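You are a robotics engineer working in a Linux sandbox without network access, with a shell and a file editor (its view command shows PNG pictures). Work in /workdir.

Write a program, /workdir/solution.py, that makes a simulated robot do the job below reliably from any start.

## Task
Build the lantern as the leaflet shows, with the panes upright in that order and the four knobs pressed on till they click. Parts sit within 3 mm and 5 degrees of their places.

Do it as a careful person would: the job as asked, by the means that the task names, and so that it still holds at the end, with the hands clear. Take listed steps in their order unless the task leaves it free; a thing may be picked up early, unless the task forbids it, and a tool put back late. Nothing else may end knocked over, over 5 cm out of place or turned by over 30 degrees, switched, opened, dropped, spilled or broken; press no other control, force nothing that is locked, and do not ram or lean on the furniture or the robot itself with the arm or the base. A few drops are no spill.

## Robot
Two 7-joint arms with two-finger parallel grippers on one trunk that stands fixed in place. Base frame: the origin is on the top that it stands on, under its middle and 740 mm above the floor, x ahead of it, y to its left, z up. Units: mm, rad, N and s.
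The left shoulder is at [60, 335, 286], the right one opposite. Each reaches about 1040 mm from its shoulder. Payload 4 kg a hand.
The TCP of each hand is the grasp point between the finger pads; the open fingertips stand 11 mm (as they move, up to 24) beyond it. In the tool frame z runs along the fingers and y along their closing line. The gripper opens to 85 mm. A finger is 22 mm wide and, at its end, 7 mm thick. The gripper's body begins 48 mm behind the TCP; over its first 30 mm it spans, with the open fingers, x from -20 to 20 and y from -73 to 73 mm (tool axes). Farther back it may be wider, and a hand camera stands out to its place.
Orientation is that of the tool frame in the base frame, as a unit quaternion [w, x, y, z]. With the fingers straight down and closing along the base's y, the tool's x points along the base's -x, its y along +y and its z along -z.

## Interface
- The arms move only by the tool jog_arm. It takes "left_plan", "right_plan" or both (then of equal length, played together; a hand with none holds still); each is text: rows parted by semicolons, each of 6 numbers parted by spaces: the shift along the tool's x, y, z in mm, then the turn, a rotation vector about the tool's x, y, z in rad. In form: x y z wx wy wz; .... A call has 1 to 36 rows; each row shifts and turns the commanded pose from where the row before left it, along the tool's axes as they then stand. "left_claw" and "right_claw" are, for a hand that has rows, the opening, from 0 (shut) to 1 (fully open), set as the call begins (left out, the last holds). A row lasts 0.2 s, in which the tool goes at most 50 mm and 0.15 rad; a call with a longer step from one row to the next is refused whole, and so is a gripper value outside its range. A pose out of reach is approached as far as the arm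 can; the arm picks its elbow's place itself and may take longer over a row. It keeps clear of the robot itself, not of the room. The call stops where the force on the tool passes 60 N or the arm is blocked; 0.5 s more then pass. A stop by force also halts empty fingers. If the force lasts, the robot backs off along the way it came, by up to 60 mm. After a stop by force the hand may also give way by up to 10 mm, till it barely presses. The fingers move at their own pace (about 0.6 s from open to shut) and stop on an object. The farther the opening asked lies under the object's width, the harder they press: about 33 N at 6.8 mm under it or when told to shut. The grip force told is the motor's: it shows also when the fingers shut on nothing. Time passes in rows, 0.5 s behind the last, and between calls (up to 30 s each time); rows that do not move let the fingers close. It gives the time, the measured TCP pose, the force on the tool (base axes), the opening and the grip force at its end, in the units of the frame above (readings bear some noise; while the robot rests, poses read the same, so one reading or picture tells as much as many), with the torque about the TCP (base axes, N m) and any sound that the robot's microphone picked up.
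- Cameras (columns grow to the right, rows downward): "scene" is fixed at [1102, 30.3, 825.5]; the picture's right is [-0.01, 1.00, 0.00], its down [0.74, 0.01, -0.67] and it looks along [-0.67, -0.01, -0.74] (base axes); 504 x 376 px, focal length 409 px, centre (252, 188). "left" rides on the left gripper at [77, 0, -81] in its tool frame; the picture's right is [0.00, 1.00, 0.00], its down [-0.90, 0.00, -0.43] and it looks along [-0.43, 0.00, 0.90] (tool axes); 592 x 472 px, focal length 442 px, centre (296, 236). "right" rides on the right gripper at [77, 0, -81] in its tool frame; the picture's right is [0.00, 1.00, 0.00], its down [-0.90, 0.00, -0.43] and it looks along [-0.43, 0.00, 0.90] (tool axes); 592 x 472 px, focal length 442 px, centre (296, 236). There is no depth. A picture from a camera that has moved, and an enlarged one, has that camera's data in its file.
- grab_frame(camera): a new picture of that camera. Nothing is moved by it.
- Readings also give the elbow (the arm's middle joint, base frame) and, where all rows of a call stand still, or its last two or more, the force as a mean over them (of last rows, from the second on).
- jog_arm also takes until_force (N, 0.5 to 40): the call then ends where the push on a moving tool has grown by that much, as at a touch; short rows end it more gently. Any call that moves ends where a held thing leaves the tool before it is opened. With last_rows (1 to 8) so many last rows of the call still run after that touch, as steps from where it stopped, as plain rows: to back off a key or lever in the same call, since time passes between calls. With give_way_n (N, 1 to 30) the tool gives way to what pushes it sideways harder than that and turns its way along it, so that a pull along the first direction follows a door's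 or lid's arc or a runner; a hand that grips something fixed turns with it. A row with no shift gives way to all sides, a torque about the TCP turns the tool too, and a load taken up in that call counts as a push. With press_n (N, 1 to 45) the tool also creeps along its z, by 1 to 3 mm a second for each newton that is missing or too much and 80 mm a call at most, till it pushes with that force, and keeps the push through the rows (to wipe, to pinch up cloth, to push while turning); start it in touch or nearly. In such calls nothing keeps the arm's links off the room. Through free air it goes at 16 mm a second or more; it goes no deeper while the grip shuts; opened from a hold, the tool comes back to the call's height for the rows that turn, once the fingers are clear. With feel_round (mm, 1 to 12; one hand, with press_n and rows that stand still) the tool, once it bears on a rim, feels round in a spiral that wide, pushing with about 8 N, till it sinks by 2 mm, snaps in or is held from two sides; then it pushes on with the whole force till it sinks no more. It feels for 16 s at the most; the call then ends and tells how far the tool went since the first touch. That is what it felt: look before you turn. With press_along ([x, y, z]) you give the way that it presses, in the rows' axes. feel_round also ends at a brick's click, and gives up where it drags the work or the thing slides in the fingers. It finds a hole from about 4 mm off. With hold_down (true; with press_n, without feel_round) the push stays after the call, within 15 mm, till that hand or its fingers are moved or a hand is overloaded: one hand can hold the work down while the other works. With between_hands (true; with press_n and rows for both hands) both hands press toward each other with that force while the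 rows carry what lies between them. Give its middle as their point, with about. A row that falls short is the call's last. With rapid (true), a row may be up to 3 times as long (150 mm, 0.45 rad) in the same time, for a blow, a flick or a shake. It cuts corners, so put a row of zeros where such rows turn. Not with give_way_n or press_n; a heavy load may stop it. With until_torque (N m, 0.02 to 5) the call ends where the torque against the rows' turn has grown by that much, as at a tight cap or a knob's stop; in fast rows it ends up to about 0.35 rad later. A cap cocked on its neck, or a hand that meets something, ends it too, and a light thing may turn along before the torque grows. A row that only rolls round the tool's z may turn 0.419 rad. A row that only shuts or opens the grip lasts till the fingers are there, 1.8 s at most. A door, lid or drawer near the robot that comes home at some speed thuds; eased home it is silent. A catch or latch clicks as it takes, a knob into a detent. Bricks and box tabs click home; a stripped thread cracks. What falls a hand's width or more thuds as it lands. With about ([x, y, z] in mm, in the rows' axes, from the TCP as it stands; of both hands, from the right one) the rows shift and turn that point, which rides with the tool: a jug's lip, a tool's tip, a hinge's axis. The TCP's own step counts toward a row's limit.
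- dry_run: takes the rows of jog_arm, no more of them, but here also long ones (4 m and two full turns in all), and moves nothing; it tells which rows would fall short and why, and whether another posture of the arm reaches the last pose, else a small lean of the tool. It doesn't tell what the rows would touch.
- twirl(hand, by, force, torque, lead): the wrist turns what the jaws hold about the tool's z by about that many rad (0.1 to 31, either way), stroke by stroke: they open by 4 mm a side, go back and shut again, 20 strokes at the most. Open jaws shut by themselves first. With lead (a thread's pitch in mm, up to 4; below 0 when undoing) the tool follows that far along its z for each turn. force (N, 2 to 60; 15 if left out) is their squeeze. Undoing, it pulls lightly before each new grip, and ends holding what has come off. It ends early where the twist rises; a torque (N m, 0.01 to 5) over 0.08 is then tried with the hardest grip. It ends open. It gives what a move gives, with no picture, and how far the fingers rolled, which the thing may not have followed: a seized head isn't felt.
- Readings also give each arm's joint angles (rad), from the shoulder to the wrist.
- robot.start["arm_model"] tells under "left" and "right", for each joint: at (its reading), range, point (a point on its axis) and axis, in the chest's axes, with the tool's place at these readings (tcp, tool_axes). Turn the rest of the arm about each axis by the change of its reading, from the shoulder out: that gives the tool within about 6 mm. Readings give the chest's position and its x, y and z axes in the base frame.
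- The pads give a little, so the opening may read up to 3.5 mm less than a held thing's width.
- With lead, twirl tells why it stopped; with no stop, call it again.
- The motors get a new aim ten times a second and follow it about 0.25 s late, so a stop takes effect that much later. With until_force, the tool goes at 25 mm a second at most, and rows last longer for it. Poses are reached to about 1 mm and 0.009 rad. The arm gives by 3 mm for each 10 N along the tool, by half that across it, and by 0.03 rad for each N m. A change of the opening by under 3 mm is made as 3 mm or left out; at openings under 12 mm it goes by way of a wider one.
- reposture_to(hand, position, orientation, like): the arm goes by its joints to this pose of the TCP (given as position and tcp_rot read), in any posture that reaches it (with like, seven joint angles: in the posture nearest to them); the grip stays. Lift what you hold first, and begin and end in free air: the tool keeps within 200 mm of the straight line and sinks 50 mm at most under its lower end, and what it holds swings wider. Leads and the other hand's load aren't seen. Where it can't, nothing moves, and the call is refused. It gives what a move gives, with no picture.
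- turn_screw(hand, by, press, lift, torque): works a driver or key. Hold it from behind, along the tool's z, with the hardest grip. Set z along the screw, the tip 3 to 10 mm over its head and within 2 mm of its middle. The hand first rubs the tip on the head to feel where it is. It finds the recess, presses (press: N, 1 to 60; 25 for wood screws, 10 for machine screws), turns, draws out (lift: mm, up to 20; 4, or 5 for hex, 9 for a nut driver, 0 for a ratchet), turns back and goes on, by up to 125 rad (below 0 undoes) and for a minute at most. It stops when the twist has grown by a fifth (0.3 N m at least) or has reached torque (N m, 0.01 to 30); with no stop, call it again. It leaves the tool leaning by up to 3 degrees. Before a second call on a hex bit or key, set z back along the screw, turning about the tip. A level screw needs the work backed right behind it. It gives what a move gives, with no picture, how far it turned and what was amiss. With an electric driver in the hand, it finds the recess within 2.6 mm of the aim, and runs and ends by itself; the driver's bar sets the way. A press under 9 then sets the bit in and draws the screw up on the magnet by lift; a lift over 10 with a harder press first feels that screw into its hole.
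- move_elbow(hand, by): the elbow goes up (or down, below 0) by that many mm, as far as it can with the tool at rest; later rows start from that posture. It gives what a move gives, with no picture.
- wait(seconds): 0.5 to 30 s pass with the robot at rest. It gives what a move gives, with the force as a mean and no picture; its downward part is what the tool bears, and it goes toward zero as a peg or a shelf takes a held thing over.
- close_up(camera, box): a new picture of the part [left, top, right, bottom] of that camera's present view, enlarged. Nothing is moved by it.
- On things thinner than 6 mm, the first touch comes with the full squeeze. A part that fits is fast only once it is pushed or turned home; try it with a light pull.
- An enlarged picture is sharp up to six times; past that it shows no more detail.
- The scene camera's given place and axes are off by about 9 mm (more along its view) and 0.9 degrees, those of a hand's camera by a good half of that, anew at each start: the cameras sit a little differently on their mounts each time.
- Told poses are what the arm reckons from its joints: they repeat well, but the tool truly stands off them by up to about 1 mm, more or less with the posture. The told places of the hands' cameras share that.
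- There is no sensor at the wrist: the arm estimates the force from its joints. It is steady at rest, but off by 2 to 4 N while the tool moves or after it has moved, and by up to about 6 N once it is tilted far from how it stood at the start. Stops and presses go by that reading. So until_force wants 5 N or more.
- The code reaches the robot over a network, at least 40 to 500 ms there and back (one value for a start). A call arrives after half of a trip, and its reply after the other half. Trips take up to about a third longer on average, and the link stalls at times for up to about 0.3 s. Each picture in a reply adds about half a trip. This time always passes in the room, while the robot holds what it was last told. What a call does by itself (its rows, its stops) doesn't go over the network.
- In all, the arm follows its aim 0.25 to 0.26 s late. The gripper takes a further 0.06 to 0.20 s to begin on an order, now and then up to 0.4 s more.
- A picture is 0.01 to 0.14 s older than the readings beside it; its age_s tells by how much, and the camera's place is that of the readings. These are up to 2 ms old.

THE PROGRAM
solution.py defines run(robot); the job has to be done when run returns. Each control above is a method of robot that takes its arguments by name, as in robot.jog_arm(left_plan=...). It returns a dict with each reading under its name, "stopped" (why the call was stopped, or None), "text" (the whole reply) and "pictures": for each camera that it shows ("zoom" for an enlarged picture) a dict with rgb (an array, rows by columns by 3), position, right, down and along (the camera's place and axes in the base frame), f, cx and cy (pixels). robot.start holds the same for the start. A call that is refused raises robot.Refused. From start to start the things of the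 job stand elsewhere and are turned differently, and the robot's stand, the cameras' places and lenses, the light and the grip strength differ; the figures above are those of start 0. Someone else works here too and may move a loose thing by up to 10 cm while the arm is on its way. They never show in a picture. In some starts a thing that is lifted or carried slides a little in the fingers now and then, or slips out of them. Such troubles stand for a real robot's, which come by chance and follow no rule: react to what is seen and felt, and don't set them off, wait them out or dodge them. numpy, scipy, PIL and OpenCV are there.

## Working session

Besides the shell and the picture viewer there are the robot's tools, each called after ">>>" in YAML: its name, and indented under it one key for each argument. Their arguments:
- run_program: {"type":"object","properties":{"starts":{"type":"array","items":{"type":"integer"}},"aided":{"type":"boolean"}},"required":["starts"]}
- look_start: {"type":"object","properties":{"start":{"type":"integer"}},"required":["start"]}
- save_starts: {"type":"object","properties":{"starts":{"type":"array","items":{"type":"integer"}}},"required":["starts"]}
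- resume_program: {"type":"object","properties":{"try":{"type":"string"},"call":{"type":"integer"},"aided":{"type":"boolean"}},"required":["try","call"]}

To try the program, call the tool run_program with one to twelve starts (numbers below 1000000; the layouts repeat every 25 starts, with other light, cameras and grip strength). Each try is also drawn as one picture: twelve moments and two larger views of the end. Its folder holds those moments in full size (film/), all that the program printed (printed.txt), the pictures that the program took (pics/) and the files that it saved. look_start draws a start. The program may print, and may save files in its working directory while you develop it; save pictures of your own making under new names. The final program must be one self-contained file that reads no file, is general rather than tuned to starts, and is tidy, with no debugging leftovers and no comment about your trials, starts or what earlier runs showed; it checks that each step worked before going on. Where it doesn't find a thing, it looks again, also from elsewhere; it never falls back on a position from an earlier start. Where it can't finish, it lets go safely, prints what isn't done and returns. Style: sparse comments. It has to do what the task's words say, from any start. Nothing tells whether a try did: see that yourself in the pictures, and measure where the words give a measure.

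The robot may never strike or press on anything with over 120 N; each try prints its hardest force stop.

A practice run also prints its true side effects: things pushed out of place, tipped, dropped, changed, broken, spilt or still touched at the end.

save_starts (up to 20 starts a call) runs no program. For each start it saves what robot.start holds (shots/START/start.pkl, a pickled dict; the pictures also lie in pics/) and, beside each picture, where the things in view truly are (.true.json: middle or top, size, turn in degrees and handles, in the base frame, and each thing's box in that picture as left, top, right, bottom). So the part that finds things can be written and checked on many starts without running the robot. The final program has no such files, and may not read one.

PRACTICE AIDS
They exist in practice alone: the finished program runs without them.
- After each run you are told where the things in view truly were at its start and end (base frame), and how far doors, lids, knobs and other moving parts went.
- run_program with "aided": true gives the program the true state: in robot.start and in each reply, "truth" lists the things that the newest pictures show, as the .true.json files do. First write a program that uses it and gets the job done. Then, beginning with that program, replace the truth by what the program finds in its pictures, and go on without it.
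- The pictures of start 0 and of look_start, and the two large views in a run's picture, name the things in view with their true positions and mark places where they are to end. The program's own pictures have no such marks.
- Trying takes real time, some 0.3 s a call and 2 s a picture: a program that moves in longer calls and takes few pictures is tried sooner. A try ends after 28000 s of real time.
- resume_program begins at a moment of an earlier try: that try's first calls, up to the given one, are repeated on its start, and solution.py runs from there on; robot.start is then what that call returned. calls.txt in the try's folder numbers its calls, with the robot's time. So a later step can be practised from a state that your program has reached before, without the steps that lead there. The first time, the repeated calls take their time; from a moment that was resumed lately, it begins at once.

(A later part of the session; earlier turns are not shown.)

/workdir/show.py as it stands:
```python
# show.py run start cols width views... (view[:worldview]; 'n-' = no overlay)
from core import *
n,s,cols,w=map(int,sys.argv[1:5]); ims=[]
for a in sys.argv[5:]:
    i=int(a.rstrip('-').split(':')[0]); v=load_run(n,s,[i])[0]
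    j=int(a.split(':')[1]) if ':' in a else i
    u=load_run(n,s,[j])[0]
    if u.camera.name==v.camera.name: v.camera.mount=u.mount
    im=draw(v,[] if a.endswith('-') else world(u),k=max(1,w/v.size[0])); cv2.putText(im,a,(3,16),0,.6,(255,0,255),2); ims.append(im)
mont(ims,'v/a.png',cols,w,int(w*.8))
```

```bash
cd /workdir && tail -22 runs/014_start5/log.txt | head -0; grep -v '^  File\|^    \|likeliest' runs/014_start5/log.txt | cut -c1-330; grep -v '^  File\|^    \|likeliest\|sightings\|STATE' runs/014_start4/log.txt | sed -n '8,135p' | cut -c1-190
```

```text
[c7 t22 v0] sightings ['base c[425.1  61.    9.7] yaw107.0 lean0.0/0', 'base c[688.  271.    9.7] yaw152.7 lean0.0/0']
[c14 t38 v2] inspect True base c[446.   63.4  11.6] yaw-164.1 lean0.0/0
[c14 t38 v2] sightings ['leaflet c[266.1 247.2 132.4] yaw47.1 lean62.0/-43', 'leaflet c[207.1 171.7 132.4] yaw168.5 lean62.0/78', 'leaflet c[229.4 171.  132.4] yaw165.6 lean62.0/76', 'leaflet c[110.  199.3 132.4] yaw166.7 lean62.0/77']
[c19 t52 v3] TROUBLE the right arm did not arrive (None)
[c19 t52 v3] Traceback (most recent call last):
<run_path>.Trouble: the right arm did not arrive (None)

[c19 t52 v3] END cpu 6.396963642
[c49 t101 v14] plan 0.62 right tilt 0 [ 0.    0.   29.38] 51 [289.41   0.38  46.75   0.     0.    -0.02] cpu 22
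[c57 t120 v15] took tealight c[ 328.9 -222.    63. ] yaw170.3 lean0.4/-61 width 36.4
[c61 t124 v17]   watch 2 base c[ 460.  -154.7    9.6] yaw83.2 lean0.0/0 [0.9, 0.74]
[c61 t124 v17]   gauge 2 0.71 [-0.49 -0.38  1.14] [-0.24  0.3   0.01]
[c61 t124 v17]   off [-2.32  1.75 16.48] [ 0.15  0.63 -0.52] drift [ 1.89 -2.14 -0.11] 1
[c64 t127 v19]   watch 2 base c[ 459.8 -154.9    9.7] yaw83.2 lean0.0/0 [0.89, 0.73]
[c64 t127 v19]   gauge 2 0.68 [ 0.02 -0.34  0.32] [-0.39 -1.24  0.  ]
[c64 t127 v19]   off [-0.25  0.05  9.07] [ 1.07 -0.66 -0.54] drift [ 2.18 -2.19 -0.79] 2
[c67 t130 v21]   watch 2 base c[ 459.9 -155.     9.8] yaw83.2 lean0.0/0 [0.89, 0.73]
[c67 t130 v21]   gauge 2 0.71 [ 0.02 -0.35  0.31] [-0.37 -1.24  0.  ]
[c67 t130 v21]   off [-0.24  0.05  8.9 ] [ 0.11  0.16 -0.2 ] drift [ 2.43 -2.14 -0.4 ] 1
[c68 t134 v21]     jog_arm stopped in row 14 (right hand): the force on the tool changed by as much as was asked; the commanded pose now lies on the row's line, as far along as the tool got 
[c68 t134 v21]   lower True [ 0.17 -0.27  0.3 ] [ 0.21  0.2  -0.18] [0. 0. 1.]
[c72 t139 v23]   watch 2 base c[ 459.9 -154.9    9.8] yaw83.2 lean0.0/0 [0.84, 0.75]
[c72 t139 v23] PUT True tealight c[ 459.3 -155.    31.5] yaw173.1 lean1.1/-11 [0.94 0.16 0.28] [-0.08 -1.11 -0.16]
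[c78 t146 v25] inspect True post c[ 328.4 -134.6   67.8] yaw90.3 lean0.1/114
[c78 t146 v25] plan 0.09 right tilt 0 [ 0.  0. 66.] 30 [331.96   0.63  81.43  -0.     0.    -0.62] cpu 27
[c84 t159 v26]     jog_arm stopped in row 11 (right hand): the force on the tool changed by as much as was asked; the commanded pose now lies on the row's line, as far along as the tool got 
[c84 t159 v26] TROUBLE the fingers did not get round the post
[c93 t173 v28] inspect True post c[ 328.5 -134.5   67.9] yaw-0.4 lean0.2/86
[c93 t173 v28] plan 0.72 right tilt 0 [ 0.  0. 98.] 30 [332.14   0.63 113.54  -0.     0.     0.93] cpu 30
[c101 t190 v29] took post c[ 328.3 -133.2   98.6] yaw-0.6 lean0.3/-162 width 16.0
[c105 t194 v31]   watch 2 base c[ 460.  -154.8    9.9] yaw83.2 lean0.0/0 [0.78, 0.77]
[c105 t194 v31]   gauge 2 0.89 [-0.52 -0.37 -1.26] [-0.14  0.07 -0.07]
[c105 t194 v31]   off [-0.22 -0.74 54.48] [0.17 0.1  0.06] drift [-0.43 -0.43  0.61] 1
[c108 t199 v33]   watch 2 base c[ 460.2 -155.    10. ] yaw83.3 lean0.0/0 [0.81, 0.77]
[c108 t199 v33]   gauge 2 0.9 [-0.27 -0.35 -1.36] [-0.11  0.02 -0.02]
[c108 t199 v33]   off [ 0.07  0.3  17.53] [ 0.12  0.13 -0.01] drift [-0.26 -0.37  1.15] 2
[c109 t205 v33]     jog_arm stopped in row 22 (right hand): the force on the tool changed by as much as was asked; the commanded pose now lies on the row's line, as far along as the tool got
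[c109 t205 v33]   lower True [-0.31  0.08  1.04] [0.12 0.13 0.1 ] [-0.6 -1.   2.3]
[c113 t209 v35]   watch 2 base c[ 460.1 -154.6   10.2] yaw83.2 lean0.0/0 [0.78, 0.76]
[c113 t209 v35] PUT True post c[ 423.3 -108.    73.2] yaw-96.8 lean0.1/26 [ 0.11 -0.03  0.32] [-0.06 -0.04 -0.06]
[c119 t217 v37] inspect True post c[ 276.2 -134.6   67.6] yaw0.2 lean0.3/41
[c119 t217 v37] plan 0.13 right tilt 0 [ 0.  0. 90.] 30 [291.62   0.74 105.18   0.     0.    -0.73] cpu 33
[c127 t234 v38] took post c[ 275.6 -134.5   98. ] yaw0.9 lean0.5/76 width 16.0
[c131 t237 v40]   watch 2 base c[ 459.8 -155.     9.8] yaw83.2 lean0.0/0 [0.76, 0.78]
[c131 t237 v40]   gauge 2 0.83 [-0.35 -0.24 -0.83] [0.02 0.88 0.05]
[c131 t237 v40]   off [  1.09   1.11 144.02] [-0.09 -0.61 -0.05] drift [ 0.59  0.66 -0.33] 1
[c134 t246 v42]   watch 2 base c[ 460.  -154.8    9.9] yaw83.2 lean0.0/0 [0.75, 0.78]
[c134 t246 v42]   gauge 2 0.81 [ 0.48 -0.3  -0.24] [-0.03  0.18  0.55]
[c134 t246 v42]   off [-0.42 -0.9  15.66] [-0.11  0.08 -0.53] drift [ 0.19 -0.13 -1.03] 1
[c135 t253 v42]     jog_arm stopped in row 22 (right hand): the force on the tool changed by as much as was asked; the commanded pose now lies on the row's line, as far along as the tool got
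[c135 t253 v42]   lower True [0.27 0.16 0.66] [-0.28  0.15 -0.51] [-0.4 -0.9  0.9]
[c139 t257 v44]   watch 2 base c[ 460.2 -154.8    9.8] yaw83.4 lean0.0/0 [0.72, 0.76]
[c139 t257 v44] PUT True post c[ 413.3 -191.2   72. ] yaw-7.5 lean0.1/-3 [-0.55  0.57 -0.52] [-0.01  0.14 -0.9 ]
[c145 t265 v46] inspect True post c[ 224.4 -135.    67.8] yaw0.1 lean0.3/51
[c145 t265 v46] plan 0.36 right tilt 0 [ 0.  0. 66.] 30 [255.15   0.87  81.45  -0.     0.01  -0.87] cpu 38
[c151 t277 v47]     jog_arm stopped in row 11 (right hand): the force on the tool changed by as much as was asked; the commanded pose now lies on the row's line, as far along as the tool got
[c151 t277 v47] TROUBLE the fingers did not get round the post
[c160 t291 v49] inspect True post c[ 224.5 -134.8   67.8] yaw0.4 lean0.2/42
[c160 t291 v49] plan 0.92 right tilt 0 [ 0.  0. 66.] 30 [255.33   0.87  81.36   0.     0.     2.28] cpu 41
[c166 t307 v50]     jog_arm stopped in row 11 (right hand): the force on the tool changed by as much as was asked; the commanded pose now lies on the row's line, as far along as the tool got
[c166 t307 v50] TROUBLE the fingers did not get round the post
[c172 t318 v51]   no way to [391.34   0.73 202.43  -0.05   0.35   1.01]
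[c175 t322 v52] inspect True post c[ 224.6 -134.9   67.8] yaw0.1 lean0.3/-112
[c175 t322 v52] plan 1.34 right tilt 0 [ 0.  0. 98.] 30 [254.98   0.87 113.42   0.    -0.01   0.7 ] cpu 45
[c183 t338 v53] took post c[ 224.4 -135.3   97.6] yaw-0.6 lean0.3/-162 width 16.0
[c188 t350 v55]   watch 2 base c[ 460.4 -154.7    9.5] yaw83.6 lean0.0/0 [0.75, 0.75]
[c188 t350 v55]   gauge 2 0.83 [-0.37 -0.43 -0.31] [-0.23  0.26 -0.02]
[c188 t350 v55]   off [  0.42   0.39 144.8 ] [ 0.29 -0.37  0.  ] drift [-0.29 -0.06  0.04] 1
[c191 t360 v57]   watch 2 base c[ 460.6 -155.1   10. ] yaw83.6 lean0.0/0 [0.78, 0.79]
[c191 t360 v57]   gauge 2 0.84 [ 0.06 -0.44  0.04] [-0.21 -0.07 -0.26]
[c191 t360 v57]   off [ 0.31 -0.38 16.03] [-0.05 -0.36  0.29] drift [-0.52 -0.32 -0.41] 1
[c192 t366 v57]   lower True [ 0.08 -0.09 -0.03] [ 0.02 -0.45  0.34] [-1.  -0.8  4.8]
[c196 t371 v59]   watch 2 base c[ 460.5 -155.     9.7] yaw83.6 lean0.0/0 [0.76, 0.77]
[c196 t371 v59] PUT True post c[ 507.3 -118.1   72.8] yaw174.1 lean0.4/-72 [-0.2  -0.25  0.41] [-0.37 -0.16  0.53]
[c203 t387 v61] inspect True post c[ 172.4 -134.8   68.2] yaw-0.5 lean0.2/-47
[c203 t387 v61] plan 0.42 right tilt 0 [ 0.  0. 90.] 30 [225.22   1.05 105.79   0.    -0.    -1.06] cpu 50
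[c211 t406 v62] took post c[ 172.5 -134.2   98.3] yaw-1.1 lean0.3/-136 width 16.0
[c215 t412 v64]   watch 2 base c[ 460.3 -154.8    9.3] yaw84.0 lean0.0/0 [0.73, 0.76]
[c215 t412 v64]   gauge 2 0.85 [ 0.2  -0.3   0.18] [-0.45 -0.24  0.11]
[c215 t412 v64]   off [ -1.09  -0.13 143.81] [-0.18  0.3  -0.49] drift [ 0.22 -0.45 -0.17] 1
[c218 t421 v66]   watch 2 base c[ 460.1 -154.8    9.5] yaw84.0 lean0.0/0 [0.77, 0.75]
[c218 t421 v66]   gauge 2 0.78 [ 0.77 -0.28  0.02] [-0.43 -0.55  0.31]
[c218 t421 v66]   off [ 0.44  0.46 15.66] [-0.15  0.61 -0.66] drift [-0.59 -0.28 -1.38] 1
[c219 t428 v66]     jog_arm stopped in row 22 (right hand): the force on the tool changed by as much as was asked; the commanded pose now lies on the row's line, as far along as the tool got
[c219 t428 v66]   lower True [-0.16 -0.66  0.94] [-0.12  0.74 -0.6 ] [ 1.2 -1.2  1.2]
[c223 t432 v68]   watch 2 base c[ 460.5 -155.1    9.4] yaw84.3 lean0.0/0 [0.76, 0.75]
[c223 t432 v68] PUT True post c[ 497.8 -201.2   72.1] yaw82.9 lean0.2/168 [-0.18  0.1   0.07] [-0.21  0.02 -1.44]
[c229 t441 v70] inspect True blossom pane c[ 689.7 -186.    58.1] yaw9.4 lean1.2/-86
[c229 t441 v70] plan 0.04 right tilt 0 [ 0.  0. 98.] 17 [645.7    0.22 106.61   0.02  -0.    -0.06] cpu 54
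[c237 t455 v71] took blossom pane c[ 689.7 -184.6   88.1] yaw10.1 lean1.2/-91 width 2.9
[c241 t460 v73]   watch 2 base c[ 460.5 -154.9    9. ] yaw84.2 lean0.0/0 [0.73, 0.77]
[c241 t460 v73]   gauge 2 0.81 [-0.15 -0.19  0.41] [-0.16 -0.13 -0.36]
[c241 t460 v73]   off [ -2.46  -0.03 130.45] [ 0.11 -0.1   0.55] drift [-2.39  0.06 -1.33] 1
[c244 t464 v75]   watch 2 base c[ 460.6 -154.8    9. ] yaw84.2 lean0.0/0 [0.77, 0.77]
[c244 t464 v75]   gauge 2 0.85 [-0.3  -0.32  0.42] [-0.11 -0.39 -0.12]
[c244 t464 v75]   off [  0.18   0.57 105.43] [ 0.16  0.16 -0.15] drift [-1.71  0.13 -0.89] 2
[c246 t476 v75]     jog_arm stopped in row 6 (right hand): the force on the tool changed by as much as was asked; the commanded pose now lies on the row's line, as far along as the tool got 
[c246 t476 v75]   lower True [-0.18  0.15  0.21] [ 0.13  0.18 -0.12] [ 0.6 -1.1 -0.6]
[c250 t480 v77]   watch 2 base c[ 460.5 -154.7    9.1] yaw84.3 lean0.0/0 [0.79, 0.75]
[c250 t480 v77] PUT True blossom pane c[ 456.2 -196.1   68.8] yaw-6.4 lean0.2/-15 [0.13 0.17 0.05] [ 0.03  0.17 -0.17]
[c256 t490 v79] inspect True sun pane c[ 708.8 -300.1   58.1] yaw9.6 lean1.5/-86
[c256 t490 v79] plan 0.21 right tilt 0 [ 0.  0. 98.] 17 [649.46   0.04 106.58   0.03   0.     0.12] cpu 57
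[c264 t505 v80] took sun pane c[ 709.3 -300.4   88.3] yaw9.6 lean1.3/-105 width 2.9
[c268 t510 v82]   watch 2 base c[ 460.3 -155.     9.2] yaw84.1 lean0.0/0 [0.55, 0.49]
[c268 t510 v82]   gauge 2 0.75 [-2.54 -0.33 15.07] [-0.19 -0.69 -0.05]
[c268 t510 v82]   off [ -4.05   0.46 114.3 ] [0.16 0.77 0.02] drift [ 0.06  0.14 -0.8 ] 1
[c271 t513 v84]   watch 2 base c[ 460.7 -155.     9.5] yaw84.4 lean0.0/0 [0.74, 0.72]
[c271 t513 v84]   gauge 2 0.79 [-2.42 -0.29 14.82] [-0.23 -0.56 -0.11]
[c271 t513 v84]   off [  0.1   -0.66 104.8 ] [-0.41  0.04  0.08] drift [-0.04  0.66 -0.64] 2
[c273 t524 v84]   lower True [-0.49 -1.18  0.09] [-0.44 -0.01  0.13] [-0.6 -2.4  5.6]
[c277 t529 v86]   watch 2 base c[ 461.1 -154.9    9.6] yaw84.4 lean0.0/0 [0.77, 0.77]
[c277 t529 v86] PUT True sun pane c[ 503.3 -159.7   69.5] yaw83.9 lean0.3/171 [-0.27 -0.92 -0.21] [-0.27  0.01  0.1 ]
[c283 t537 v88] inspect True leaf pane c[ 680.  -128.6   58.1] yaw9.4 lean1.4/-79
[c283 t537 v88] plan 0.07 right tilt 0 [ 0.  0. 98.] 17 [651.66   0.31 106.56   0.02  -0.    -0.15] cpu 60
[c291 t552 v89] took leaf pane c[ 680.6 -128.3   88.2] yaw9.8 lean1.2/-102 width 2.9
[c295 t556 v91]   watch 2 base c[ 460.7 -155.1    9.6] yaw84.3 lean0.0/0 [0.73, 0.73]
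[c295 t556 v91]   gauge 2 0.74 [-0.87 -0.36  2.39] [-0.19  0.42 -0.1 ]
[c295 t556 v91]   off [  0.24   0.42 127.12] [-0.24 -0.49  0.02] drift [ 0.34  0.38 -1.73] 1
[c298 t560 v93]   watch 2 base c[ 460.7 -154.9    9.8] yaw84.4 lean0.0/0 [0.77, 0.74]
[c298 t560 v93]   gauge 2 0.82 [-0.59 -0.39  2.89] [-0.14  0.07 -0.04]
[c298 t560 v93]   off [ -0.15  -0.58 105.6 ] [ 0.15  0.25 -0.05] drift [ 0.12 -0.26 -1.09] 2
[c300 t572 v93]     jog_arm stopped in row 6 (right hand): the force on the tool changed by as much as was asked; the commanded pose now lies on the row's line, as far along as the tool got 
[c300 t572 v93]   lower True [-0.96 -0.6   0.34] [-0.27  0.27 -0.11] [ 0.2 -1.1  1.7]
[c304 t576 v95]   watch 2 base c[ 460.7 -155.     9.2] yaw84.4 lean0.0/0 [0.76, 0.75]
[c304 t576 v95] PUT True leaf pane c[ 465.1 -114.2   69.3] yaw-6.1 lean0.6/114 [ 0.04 -1.36 -0.14] [-0.55 -0.32 -0.14]
[c310 t586 v97] inspect False snowflake pane c[ 699.4 -240.9   58.4] yaw9.6 lean0.0/0
[c322 t602 v101] inspect True snowflake pane c[ 699.1 -243.1   58.1] yaw9.7 lean1.5/-69
[c322 t602 v101] plan 0.17 right tilt 0 [ 0.  0. 98.] 17 [645.18   0.13 106.55   0.03   0.01   0.04] cpu 66
[c330 t617 v102] took snowflake pane c[ 698.7 -243.1   87.7] yaw9.8 lean1.7/-81 width 2.9
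[c334 t622 v104]   watch 2 base c[ 460.2 -155.     9.4] yaw84.4 lean0.0/0 [0.72, 0.73]
[c334 t622 v104]   gauge 2 0.85 [-0.49 -0.63 -0.42] [-0.11  0.38  0.36]
[c334 t622 v104]   off [  0.26   0.03 131.9 ] [ 0.21 -0.62 -0.33] drift [ 0.52 -0.81  0.04] 1
[c337 t626 v106]   watch 2 base c[ 460.5 -154.9    9.4] yaw84.4 lean0.0/0 [0.72, 0.72]
[c337 t626 v106]   gauge 2 0.83 [-0.51 -0.5   5.94] [-0.14  0.44  0.21]
[c337 t626 v106]   off [ 0.54 -0.36 98.72] [-0.19 -0.36 -0.27] drift [ 0.58 -0.87  0.29] 2
[c340 t630 v108]   watch 2 base c[ 460.4 -154.9    9.6] yaw84.4 lean0.0/0 [0.73, 0.73]
```

```bash
cd /workdir && grep -v '^  File\|^    \|likeliest\|sightings\|STATE' runs/014_start4/log.txt | sed -n '136,175p' | cut -c1-190; grep -n 'v97\]\|v99\]' runs/014_start4/log.txt | cut -c1-200; tail -3 runs/014_start5/calls.txt | cut -c1-300; python3 show.py 14 4 4 480 26 74:76 75:76 81:83 82:83 96 97 $(grep -m1 'PUT True frame' runs/014_start4/log.txt | sed 's/.* v\([0-9]*\)\].*/\1/')
```

```text
[c340 t630 v108]   gauge 2 0.85 [-0.25 -0.55  6.18] [-0.11  0.05  0.28]
[c340 t630 v108]   off [ -0.06  -0.07 104.36] [-0.19  0.03 -0.24] drift [ 0.65 -0.6  -0.19] 3
[c342 t641 v108]   lower True [-1.15 -0.81  0.19] [-0.21  0.19 -0.28] [-1.3 -2.3  6.6]
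[c346 t646 v110]   watch 2 base c[ 460.5 -154.9    9.8] yaw84.6 lean0.0/0 [0.68, 0.73]
[c346 t646 v110] PUT True snowflake pane c[ 419.3 -150.7   69.6] yaw84.0 lean0.1/168 [-0.17 -0.76  0.17] [-0.15  0.02  0.05]
[c352 t657 v112] inspect True frame c[ 905.6 -195.8   12.2] yaw148.5 lean5.5/9
[c352 t657 v112] plan 5.61 right tilt 45 [14.   44.   26.78] 38 [819.53   0.13  37.57  -0.48  -0.53  -0.65] cpu 71
[c360 t676 v113] took frame c[ 905.6 -195.6   42.6] yaw148.7 lean5.4/8 width 24.1
[c364 t683 v115]   watch 2 base c[ 460.7 -155.5    9.7] yaw84.3 lean0.0/0 [0.57, 0.7]
[c364 t683 v115]   gauge 2 0.91 [-0.22 -0.42 -0.49] [-0.51  0.17 -0.05]
[c364 t683 v115]   off [ 1.39  0.73 31.92] [ 0.33  0.18 -0.04] drift [ 0.82 -2.09  0.42] 1
[c367 t687 v117]   watch 2 base c[ 460.7 -155.5    9.6] yaw84.4 lean0.0/0 [0.6, 0.77]
[c367 t687 v117]   gauge 2 0.91 [-0.26 -0.45 -0.5 ] [-0.56  0.22 -0.08]
[c367 t687 v117]   off [ 0.18  0.7  23.11] [ 0.39  0.23 -0.18] drift [ 1.43 -1.95  0.32] 2
[c368 t694 v117]   lower True [-0.18  0.24 -0.26] [ 0.3   0.17 -0.21] [-0.4  1.   3.6]
[c372 t698 v119]   watch 2 base c[ 460.4 -155.5    9.9] yaw84.4 lean0.0/0 [0.62, 0.79]
[c372 t698 v119] PUT True frame c[ 460.9 -155.4  124.9] yaw-95.9 lean0.5/-170 [-0.01  0.44 -0.41] [ 0.47  0.13 -0.38]
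[c382 t719 v122] inspect True knob c[ 265.6 -341.9   11.6] yaw26.3 lean0.0/135
[c382 t719 v122] plan 5.94 left tilt 15 [-0.72 -1.24 28.91] 33.4 [703.86  -1.27  29.85  -0.09  -0.25  -0.36] cpu 84
[c390 t750 v124]   calibrate None [0. 0. 0.] [0. 0. 0.] base c[ 460.4 -155.5    9.9] yaw84.4 lean0.0/0
[c390 t750 v124]   calibrate None [0. 0. 0.] [0. 0. 0.] base c[ 460.4 -155.5    9.9] yaw84.4 lean0.0/0
[c390 t750 v124] TROUBLE the left camera could not be measured
[c401 t772 v127] inspect True knob c[ 265.7 -341.7   11.2] yaw26.3 lean0.0/173
[c401 t772 v127] plan 5.94 left tilt 15 [-0.72 -1.24 28.91] 33.4 [703.7   -1.27  29.45  -0.09  -0.24  -0.36] cpu 97
[c409 t806 v129]   calibrate None [0. 0. 0.] [0. 0. 0.] base c[ 460.4 -155.5    9.9] yaw84.4 lean0.0/0
[c409 t806 v129]   calibrate None [0. 0. 0.] [0. 0. 0.] base c[ 460.4 -155.5    9.9] yaw84.4 lean0.0/0
[c409 t806 v129] TROUBLE the left camera could not be measured
[c420 t827 v132] inspect True knob c[ 265.7 -341.7   11.3] yaw26.4 lean0.0/-2
[c420 t827 v132] plan 5.94 left tilt 15 [-0.72 -1.24 28.91] 33.4 [703.66  -1.27  29.5   -0.09  -0.25  -0.36] cpu 109
[c428 t860 v134]   calibrate None [0. 0. 0.] [0. 0. 0.] base c[ 460.4 -155.5    9.9] yaw84.4 lean0.0/0
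[c428 t860 v134]   calibrate None [0. 0. 0.] [0. 0. 0.] base c[ 460.4 -155.5    9.9] yaw84.4 lean0.0/0
[c428 t860 v134] TROUBLE the left camera could not be measured
[c439 t883 v137] inspect True knob c[ 265.8 -341.7   11.4] yaw26.4 lean0.0/179
[c439 t883 v137] plan 5.94 left tilt 15 [-0.72 -1.24 28.91] 33.4 [703.71  -1.27  29.57  -0.09  -0.25  -0.36] cpu 122
[c447 t916 v139]   calibrate None [0. 0. 0.] [0. 0. 0.] base c[ 460.4 -155.5    9.9] yaw84.4 lean0.0/0
[c447 t916 v139]   calibrate None [0. 0. 0.] [0. 0. 0.] base c[ 460.4 -155.5    9.9] yaw84.4 lean0.0/0
[c447 t916 v139] TROUBLE the left camera could not be measured
[c458 t940 v142] inspect True knob c[ 265.8 -341.7   11.5] yaw26.4 lean0.0/180
[c458 t940 v142] plan 5.94 left tilt 15 [-0.72 -1.24 28.91] 33.4 [703.7   -1.27  29.71  -0.09  -0.25  -0.36] cpu 134
[c466 t972 v144]   calibrate None [0. 0. 0.] [0. 0. 0.] base c[ 460.4 -155.5    9.9] yaw84.4 lean0.0/0
170:[c310 t586 v97]   likeliest 3 snowflake pane c[ 699.3 -243.    58.1] yaw9.6 lean1.5/-84 0.85 0.34
171:[c310 t586 v97]   likeliest 1 snowflake pane c[ 699.3 -243.    58.1] yaw9.6 lean1.5/-84 0.85 0.34
172:[c310 t586 v97] inspect False snowflake pane c[ 699.4 -240.9   58.4] yaw9.6 lean0.0/0
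173:[c310 t586 v97] sightings []
174:[c316 t594 v99] sightings ['snowflake pane c[ 699.1 -243.7   58.5] yaw9.5 lean0.0/0', 'snowflake pane c[ 710.7 -232.8   49.5] yaw-173.4 lean0.0/0']
17 49.2 s close_up
18 49.3 s dry_run
19 52.1 s jog_arm
```

View /workdir/v/a.png

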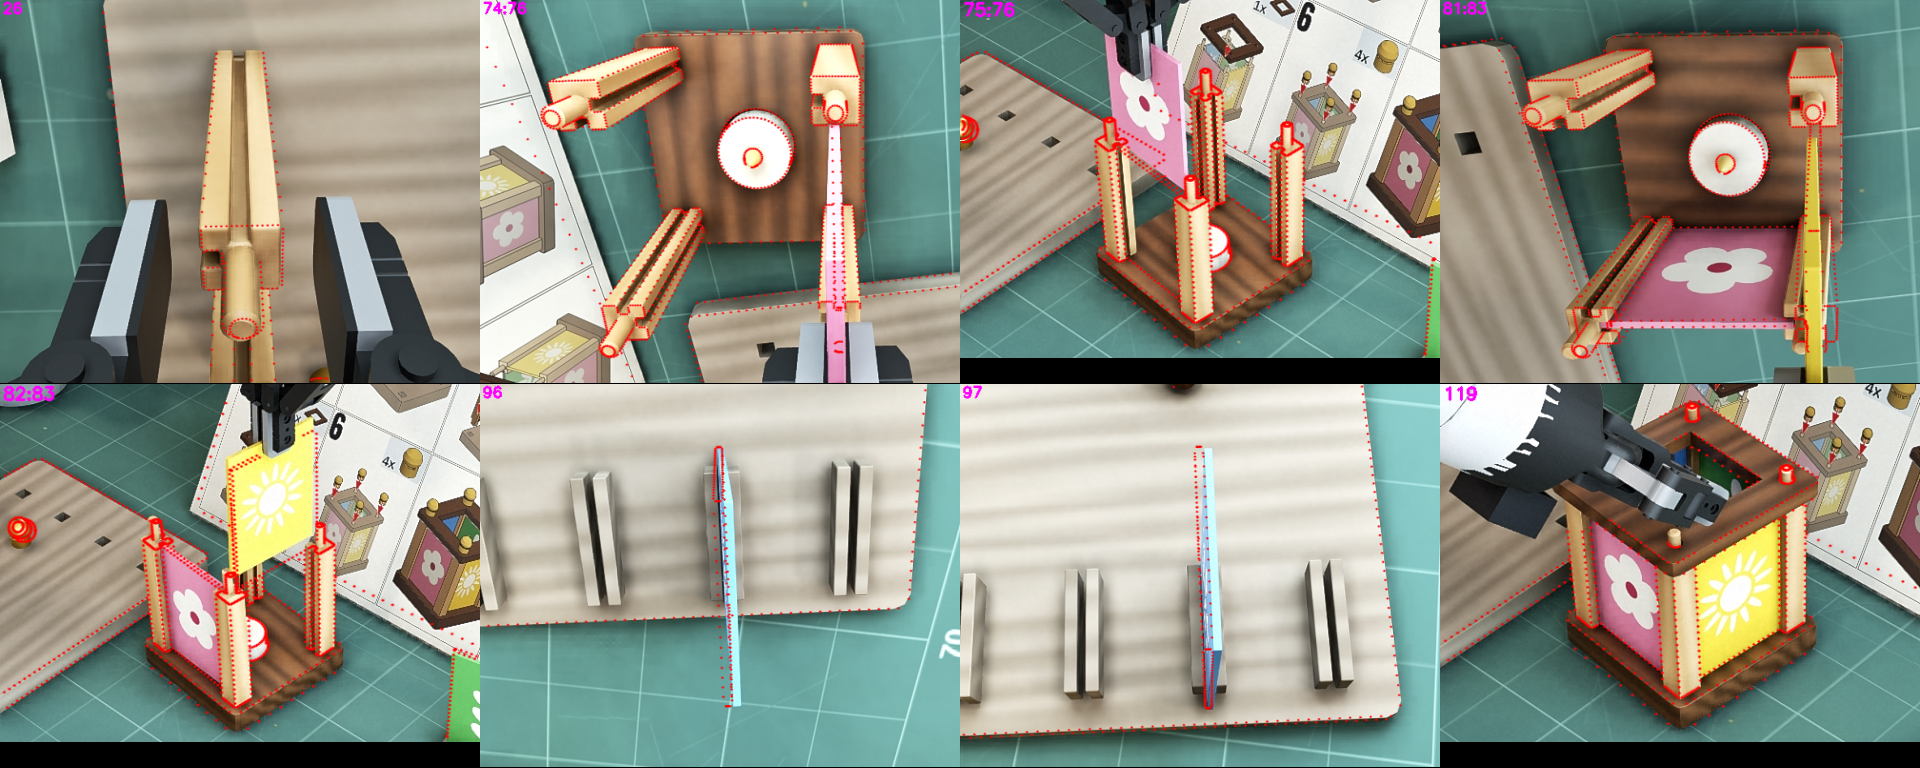

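```bash
cd /workdir; wc -l src/*; cat build.py; cat src/a_geom.py src/b_shapes.py
```

```text
  206 src/a_geom.py
  115 src/b_shapes.py
  302 src/c_vision.py
  298 src/d_arm.py
  219 src/e_bench.py
  110 src/f_plan.py
  295 src/g_build.py
 1545 total
import sys,glob,base64,zlib
src=''.join(open(f).read() for f in sorted(glob.glob('src/*.py')))
args=sys.argv[1:]
if args[:1]==['dev']:
    state=args[1:]; args=['dev_log.py','dev_run.py']
    src+='\n\nimport base64, zlib\nRESUME = '+('zlib.decompress(base64.b64decode(%r))'%base64.b64encode(zlib.compress(open(state[0],'rb').read())) if state else 'None')+'\n'
for f in args: src+='\n\n'+open(f).read()
open('solution.py','w').write(src)
compile(src,'solution.py','exec')
"""Builds the lantern kit: tealight, posts, panes, frame and knobs. Units: mm, rad, N."""
import copy
import itertools
from collections import namedtuple
from functools import lru_cache

import cv2
import numpy as np
from scipy import ndimage
from scipy.optimize import least_squares
from scipy.spatial.transform import Rotation

X, Y, Z = np.eye(3)
DEG = np.pi / 180
CORNERS = np.array([(-1, -1), (1, -1), (1, 1), (-1, 1)], float)
norm = np.linalg.norm
rng = np.random.default_rng(0)


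class Trouble(Exception):
    """A step did not work; it may be tried again."""


# ---------------------------------------------------------------- geometry

def unit(v):
    return v / np.maximum(norm(v, axis=-1, keepdims=True), 1e-9)


def turn(vector):
    return cv2.Rodrigues(np.array(vector, float))[0]


def rotvec(R):
    return cv2.Rodrigues(np.ascontiguousarray(R))[0].ravel()


def heading(angle):
    return np.array([np.cos(angle), np.sin(angle), 0.0])


def bearing(v):
    return np.arctan2(v[1], v[0])


def between(a, b):
    return np.arccos(np.clip(unit(a) @ unit(b), -1, 1))


def wrap(angle):
    return (angle + np.pi) % (2 * np.pi) - np.pi


def swing(a, b):
    """The shortest rotation that takes direction a to direction b."""
    axis = np.cross(a, b)
    return turn((unit(axis) if norm(axis) > 1e-9 else X) * between(a, b))


def flat(v):
    return np.asarray(v, float) * (1, 1, 0)


class Pose:
    def __init__(self, p=(0, 0, 0), R=None):
        self.p = np.array(p, float)
        self.R = np.eye(3) if R is None else R

    x = property(lambda self: self.R[:, 0])
    y = property(lambda self: self.R[:, 1])
    z = property(lambda self: self.R[:, 2])

    def __matmul__(self, other):
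        if isinstance(other, Pose):
            return Pose(self.R @ other.p + self.p, self.R @ other.R)
        return np.asarray(other, float) @ self.R.T + self.p

    def inv(self):
        return Pose(-self.p @ self.R, self.R.T)

    def local(self, points):
        return (points - self.p) @ self.R

    def shifted(self, by):
        return Pose(self.p + by, self.R)

    def twisted(self, twist):
        return Pose(self.p + twist[:3], turn(twist[3:]) @ self.R)

    def toward(self, other, share):
        return self.twisted(share * np.r_[other.p - self.p, rotvec(other.R @ self.R.T)])


def standing(p, yaw=0.0):
    return Pose(p, turn(Z * yaw))


def freedom(shifts=(), turns=()):
    """The twists that a fit may use, each as long as the doubt about it."""
    return np.array([np.r_[s, 0, 0, 0] for s in shifts] + [np.r_[0, 0, 0, t] for t in turns], float)


class Solid:
    """A box, a rod along z or a ball, given by its half sizes."""

    def __init__(self, kind, pose, half):
        self.kind = kind
        self.pose = pose if isinstance(pose, Pose) else Pose(pose)
        self.half = np.array(half, float)

    def at(self, pose):
        return Solid(self.kind, pose @ self.pose, self.half)

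    def grown(self, by):
        return Solid(self.kind, self.pose, self.half + by)

    def distance(self, points):
        q = self.pose.local(points)
        if self.kind == 'ball':
            return norm(q, axis=1) - self.half[0]
        if self.kind == 'rod':
            d = np.c_[norm(q[:, :2], axis=1), abs(q[:, 2])] - self.half[1:]
        else:
            d = abs(q) - self.half
        return norm(np.maximum(d, 0), axis=1) + np.minimum(d.max(1), 0)

    def hides(self, points, eye):
        half = self.half - 0.08
        q = self.pose.local(points)
        d = self.pose.local(eye) - q + 1e-7
        a, b = (-half - q) / d, (half - q) / d
        enter, leave = np.minimum(a, b).max(1), np.maximum(a, b).min(1)
        if self.kind != 'box':
            k = 3 if self.kind == 'ball' else 2
            q, d = q[:, :k], d[:, :k]
            dd, qd = (d * d).sum(1), (q * d).sum(1)
            root = np.sqrt(np.maximum(qd ** 2 - dd * ((q * q).sum(1) - half[0] ** 2), 0))
            enter, leave = np.maximum(enter, (-qd - root) / dd), np.minimum(leave, (root - qd) / dd)
        return np.maximum(enter, 0) < np.minimum(leave, 1)


def box(low, high):
    low, high = np.array(low, float), np.array(high, float)
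    return Solid('box', (low + high) / 2, abs(high - low) / 2)


def rod(radius, low, high, x=0.0, y=0.0):
    return Solid('rod', (x, y, (low + high) / 2), (radius, radius, (high - low) / 2))


def ball(radius, centre):
    return Solid('ball', centre, (radius,) * 3)


def hidden(points, eye, solids):
    out = np.zeros(len(points), bool)
    rays = unit(points - eye)
    for solid in solids:
        away = solid.pose.p - eye
        near = ~out & (away @ away - (rays @ away) ** 2 < solid.half @ solid.half)
        if near.any():
            out[near] = solid.hides(points[near], eye)
    return out


# Edges are rows of a point and the edge's direction there.
def line(a, b, step):
    a, b = np.array(a, float), np.array(b, float)
    n = max(2, int(norm(b - a) / step))
    return np.c_[a + np.outer((np.arange(n) + 1) / (n + 1), b - a), np.tile(unit(b - a), (n, 1))]


def loop(corners, z, step):
    return np.vstack([line((*a, z), (*b, z), step) for a, b in zip(corners, np.roll(corners, -1, 0))])


def square(half, z, step, centre=(0, 0)):
    return loop(CORNERS * half + centre, z, step)


def ring(radius, z, centre=(0, 0)):
    angles = np.linspace(0, 2 * np.pi, int(16 + 2.5 * radius), endpoint=False)
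    c, s = np.cos(angles), np.sin(angles)
    return np.c_[centre[0] + radius * c, centre[1] + radius * s, z + 0 * c, -s, c, 0 * c]


def moved(edges, pose):
    return np.c_[pose @ edges[:, :3], edges[:, 3:] @ pose.R.T]


def contour(profile, eye):
    """The outline that a body of revolution, given as (radius, height) pairs, shows to eye."""
    profile = np.array(profile, float)
    normals = unit(np.diff(profile, axis=0)[:, ::-1] * (1, -1))
    out = [np.zeros((0, 6))]
    for k, ((r, z), (r2, z2), (nr, nz)) in enumerate(zip(profile, profile[1:], normals)):
        cos = (r - nz * (eye[2] - z) / max(nr, 1e-6)) / max(norm(eye[:2]), 1e-6)
        if abs(cos) < 1:
            for side in (-1, 1):
                way = heading(bearing(eye) + side * np.arccos(cos))
                out.append(line(way * r + Z * z, way * r2 + Z * z2, 1.5))
        if k and normals[k - 1, 1] < nz:
            rim = ring(r, z)
            sight = np.c_[rim[:, :2] @ eye[:2] / r - r, eye[2] - rim[:, 2]]
            out.append(rim[(sight @ normals[k - 1]) * (sight @ normals[k]) < 0])
    return np.vstack(out)


# ---------------------------------------------------------------- the kit

class Shape:
    """What a thing is made of: solids, sharp edges, turned surfaces, and points that have or lack its colour."""

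    def __init__(self, name, colour, solids, edges, lathes=(), halo=(7, 7, 7), cues=None):
        self.name, self.colour, self.solids, self.lathes = name, colour, solids, lathes
        self.edges = np.vstack(edges)
        self.hull = np.vstack([self.edges] + [ring(r, z)[::3] for profile in lathes for r, z in profile])[:, :3]
        cube = np.array(list(itertools.product((-1, 1), repeat=3)))
        self.corners = np.vstack([s.pose @ (cube * s.half) for s in solids])
        low, high = self.corners.min(0), self.corners.max(0)
        self.centre, self.radius = (low + high) / 2, norm(high - low) / 2
        if cues is None:
            cloud = rng.uniform(low - halo, high + halo, (20000, 3))
            gap = np.min([s.distance(cloud) for s in solids], axis=0) / max(halo)
            cues = {(colour, 1): cloud[gap < 0][:150], (colour, -1): cloud[(gap > 0.5) & (gap < 1)][:150]}
        self.cues, self.inside = cues, cues[colour, 1]

    def outline(self, eye):
        return np.vstack([self.edges] + [contour(profile, eye) for profile in self.lathes])


class Thing:
    def __init__(self, shape, pose):
        self.shape, self.pose = shape, pose

    centre = property(lambda self: self.pose @ self.shape.centre)
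    corners = property(lambda self: self.pose @ self.shape.corners)
    solids = property(lambda self: [s.at(self.pose) for s in self.shape.solids])
    lean = property(lambda self: between(self.pose.z, Z))


def solids_of(things):
    return [s for thing in things for s in thing.solids]


def copies(things, change=Pose()):
    return [Thing(t.shape, change @ t.pose) for t in things]


def displace(things, change):
    for thing in things:
        thing.pose = change @ thing.pose


def assembly(name, colour, things):
    keys = sorted({key for t in things for key in t.shape.cues})
    cues = {key: rng.permutation(np.vstack([t.pose @ t.shape.cues[key] for t in things if key in t.shape.cues]))
            for key in keys}
    edges = [moved(t.shape.edges[::4 if k else 1], t.pose) for k, t in enumerate(things)]
    return Shape(name, colour, solids_of(things), edges, cues=cues)


def pane(name, colour):
    rim = CORNERS * (37.5, 1.5)
    return Shape(name, colour, [box((-37.5, -1.5, 0), (37.5, 1.5, 99))],
                 [loop(rim, z, 4) for z in (0, 99)] + [line((*c, 0), (*c, 99), 4) for c in rim]
                 + [line((x, -1.2, z), (x, 1.2, z), 0.4) for x in (-37.5, 37.5) for z in (0, 99)], halo=(12, 0, 12))


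PITCH, DECK, TENON, BODY, PIN, FRAME_THICK, RECESS = 42.0, 20.0, 12.0, 100.0, 118.0, 10.0, 4.0

BASE = Shape('base', 'brown', [box((-56, -56, 0), (56, 56, DECK - 0.6))],
             [square(55.7, DECK, 6), square(56, 0, 12), ring(19.4, DECK - 0.5)]
             + [square(5.4, DECK - 0.6, 1.5, c * PITCH) for c in CORNERS], halo=(14, 14, 0))

SECTION = np.array([(-8, -8), (8, -8), (8, -2.15), (4, -2.15), (4, 2.15), (8, 2.15), (8, 8),
                    (2.15, 8), (2.15, 4), (-2.15, 4), (-2.15, 8), (-8, 8)]).clip(-7.92, 7.92)
POST = Shape('post', 'tan',
             [box((-7.92, -7.92, 0), (x, y, BODY)) for x, y in ((7.92, -2.15), (4, 4), (-2.15, 7.92))]
             + [box((2.15, 2.15, 0), (7.92, 7.92, BODY)), box((-5, -5, -TENON), (5, 5, 0)), rod(3.5, BODY, PIN - 1.2)],
             [loop(SECTION, 0, 1.5), loop(SECTION, BODY, 1), square(5, -TENON, 1), ring(2.3, PIN)]
             + [line((*c, 0), (*c, BODY), 5) for c in SECTION if abs(c).max() > 7],
             [[(3.5, BODY), (3.5, PIN - 1.2), (2.3, PIN)]])

FRAME = Shape('frame', 'brown',
              [box((-56, 32, 0), (56, 56, FRAME_THICK)).at(standing((0, 0, 0), k * 90 * DEG)) for k in range(4)],
              [square(half, z, step) for half in (56, 32) for z, step in ((0, 8), (FRAME_THICK, 4))]
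              + [ring(4.1, FRAME_THICK, c * PITCH) for c in CORNERS], halo=(12, 12, 0))

TEALIGHT = Shape('tealight', 'white', [rod(18.3, 0.2, 15.8), rod(3, 16, 30)], [ring(18.3, 0.2), ring(18.3, 15.8)],
                 [[(18.5, 0), (18.5, 16)], [(1.8, 17), (4.4, 22), (3.2, 29), (0.1, 35)]])

KNOB = Shape('knob', 'gold', [rod(8.2, 0, 8.9), rod(9.2, 11.3, 15), rod(7.7, 10, 18.9), rod(4, 18, 21.4)],
             [ring(8.25, 0.1), ring(4.6, 0), ring(8.2, 9.1)],
             [[(8.5, 0.5), (8.5, 8.7)], [(7.9, 9.4), (9.2, 11.3), (9.7, 14.1), (7.9, 18.9), (4.1, 21.5), (0.1, 22)]], halo=(5, 5, 5))

# In the leaflet's order, anticlockwise from above.
PANES = [pane('blossom pane', 'pink'), pane('sun pane', 'yellow'), pane('leaf pane', 'green'), pane('snowflake pane', 'blue')]

HOLES = [Pose((x, 75, 16)) for x in (-78, -26, 26, 78)]
POST_BOARD = Shape('post board', 'board', [box((-110, -120, 0), (110, 120, 16))],
                   [loop(CORNERS * (110, 120), z, 5) for z in (0, 16)], halo=(20, 20, 0))
POST_RACK = assembly('post rack', 'tan', [Thing(POST_BOARD, Pose())] + [Thing(POST, hole) for hole in HOLES])

SLOTS = [Pose((-75, y, 9)) for y in (-87, -29, 29, 87)]
PANE_BOARD = Shape('pane board', 'board', [box((-120, -120, 0), (120, 120, 9))]
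                   + [box((-30, 2 * s, 0), (30, 8 * s, 16)).at(slot) for slot in SLOTS for s in (-1, 1)],
                   [square(120, z, 5) for z in (0, 9)], halo=(20, 20, 0))
PANE_RACK = assembly('pane rack', 'stained', [Thing(PANE_BOARD, Pose())] + [Thing(pane('pane', 'stained'), s) for s in SLOTS])

LEAFLET = Shape('leaflet', 'paper', [box((-210, 0, -3), (210, 297, 0))],
                [loop(CORNERS * (210, 148.5) + (0, 148.5), 0, 10)], halo=(30, 30, 0))
LEAFLET_REST = Pose((0, 0, 2), turn(X * 62 * DEG))

# Where the parts belong, in the base's frame.
QUARTERS = [standing((0, 0, 0), k * 90 * DEG) for k in range(4)]
POST_SEATS = [q @ Pose((-PITCH, -PITCH, DECK)) for q in QUARTERS]
PANE_SEATS = [q @ Pose((0, -PITCH, DECK)) for q in QUARTERS]
KNOB_SEATS = [seat.shifted(Z * (BODY + FRAME_THICK)) for seat in POST_SEATS]
FRAME_SEAT = Pose(Z * (DECK + BODY))
TEALIGHT_SEAT = Pose(Z * (DECK - RECESS))
```

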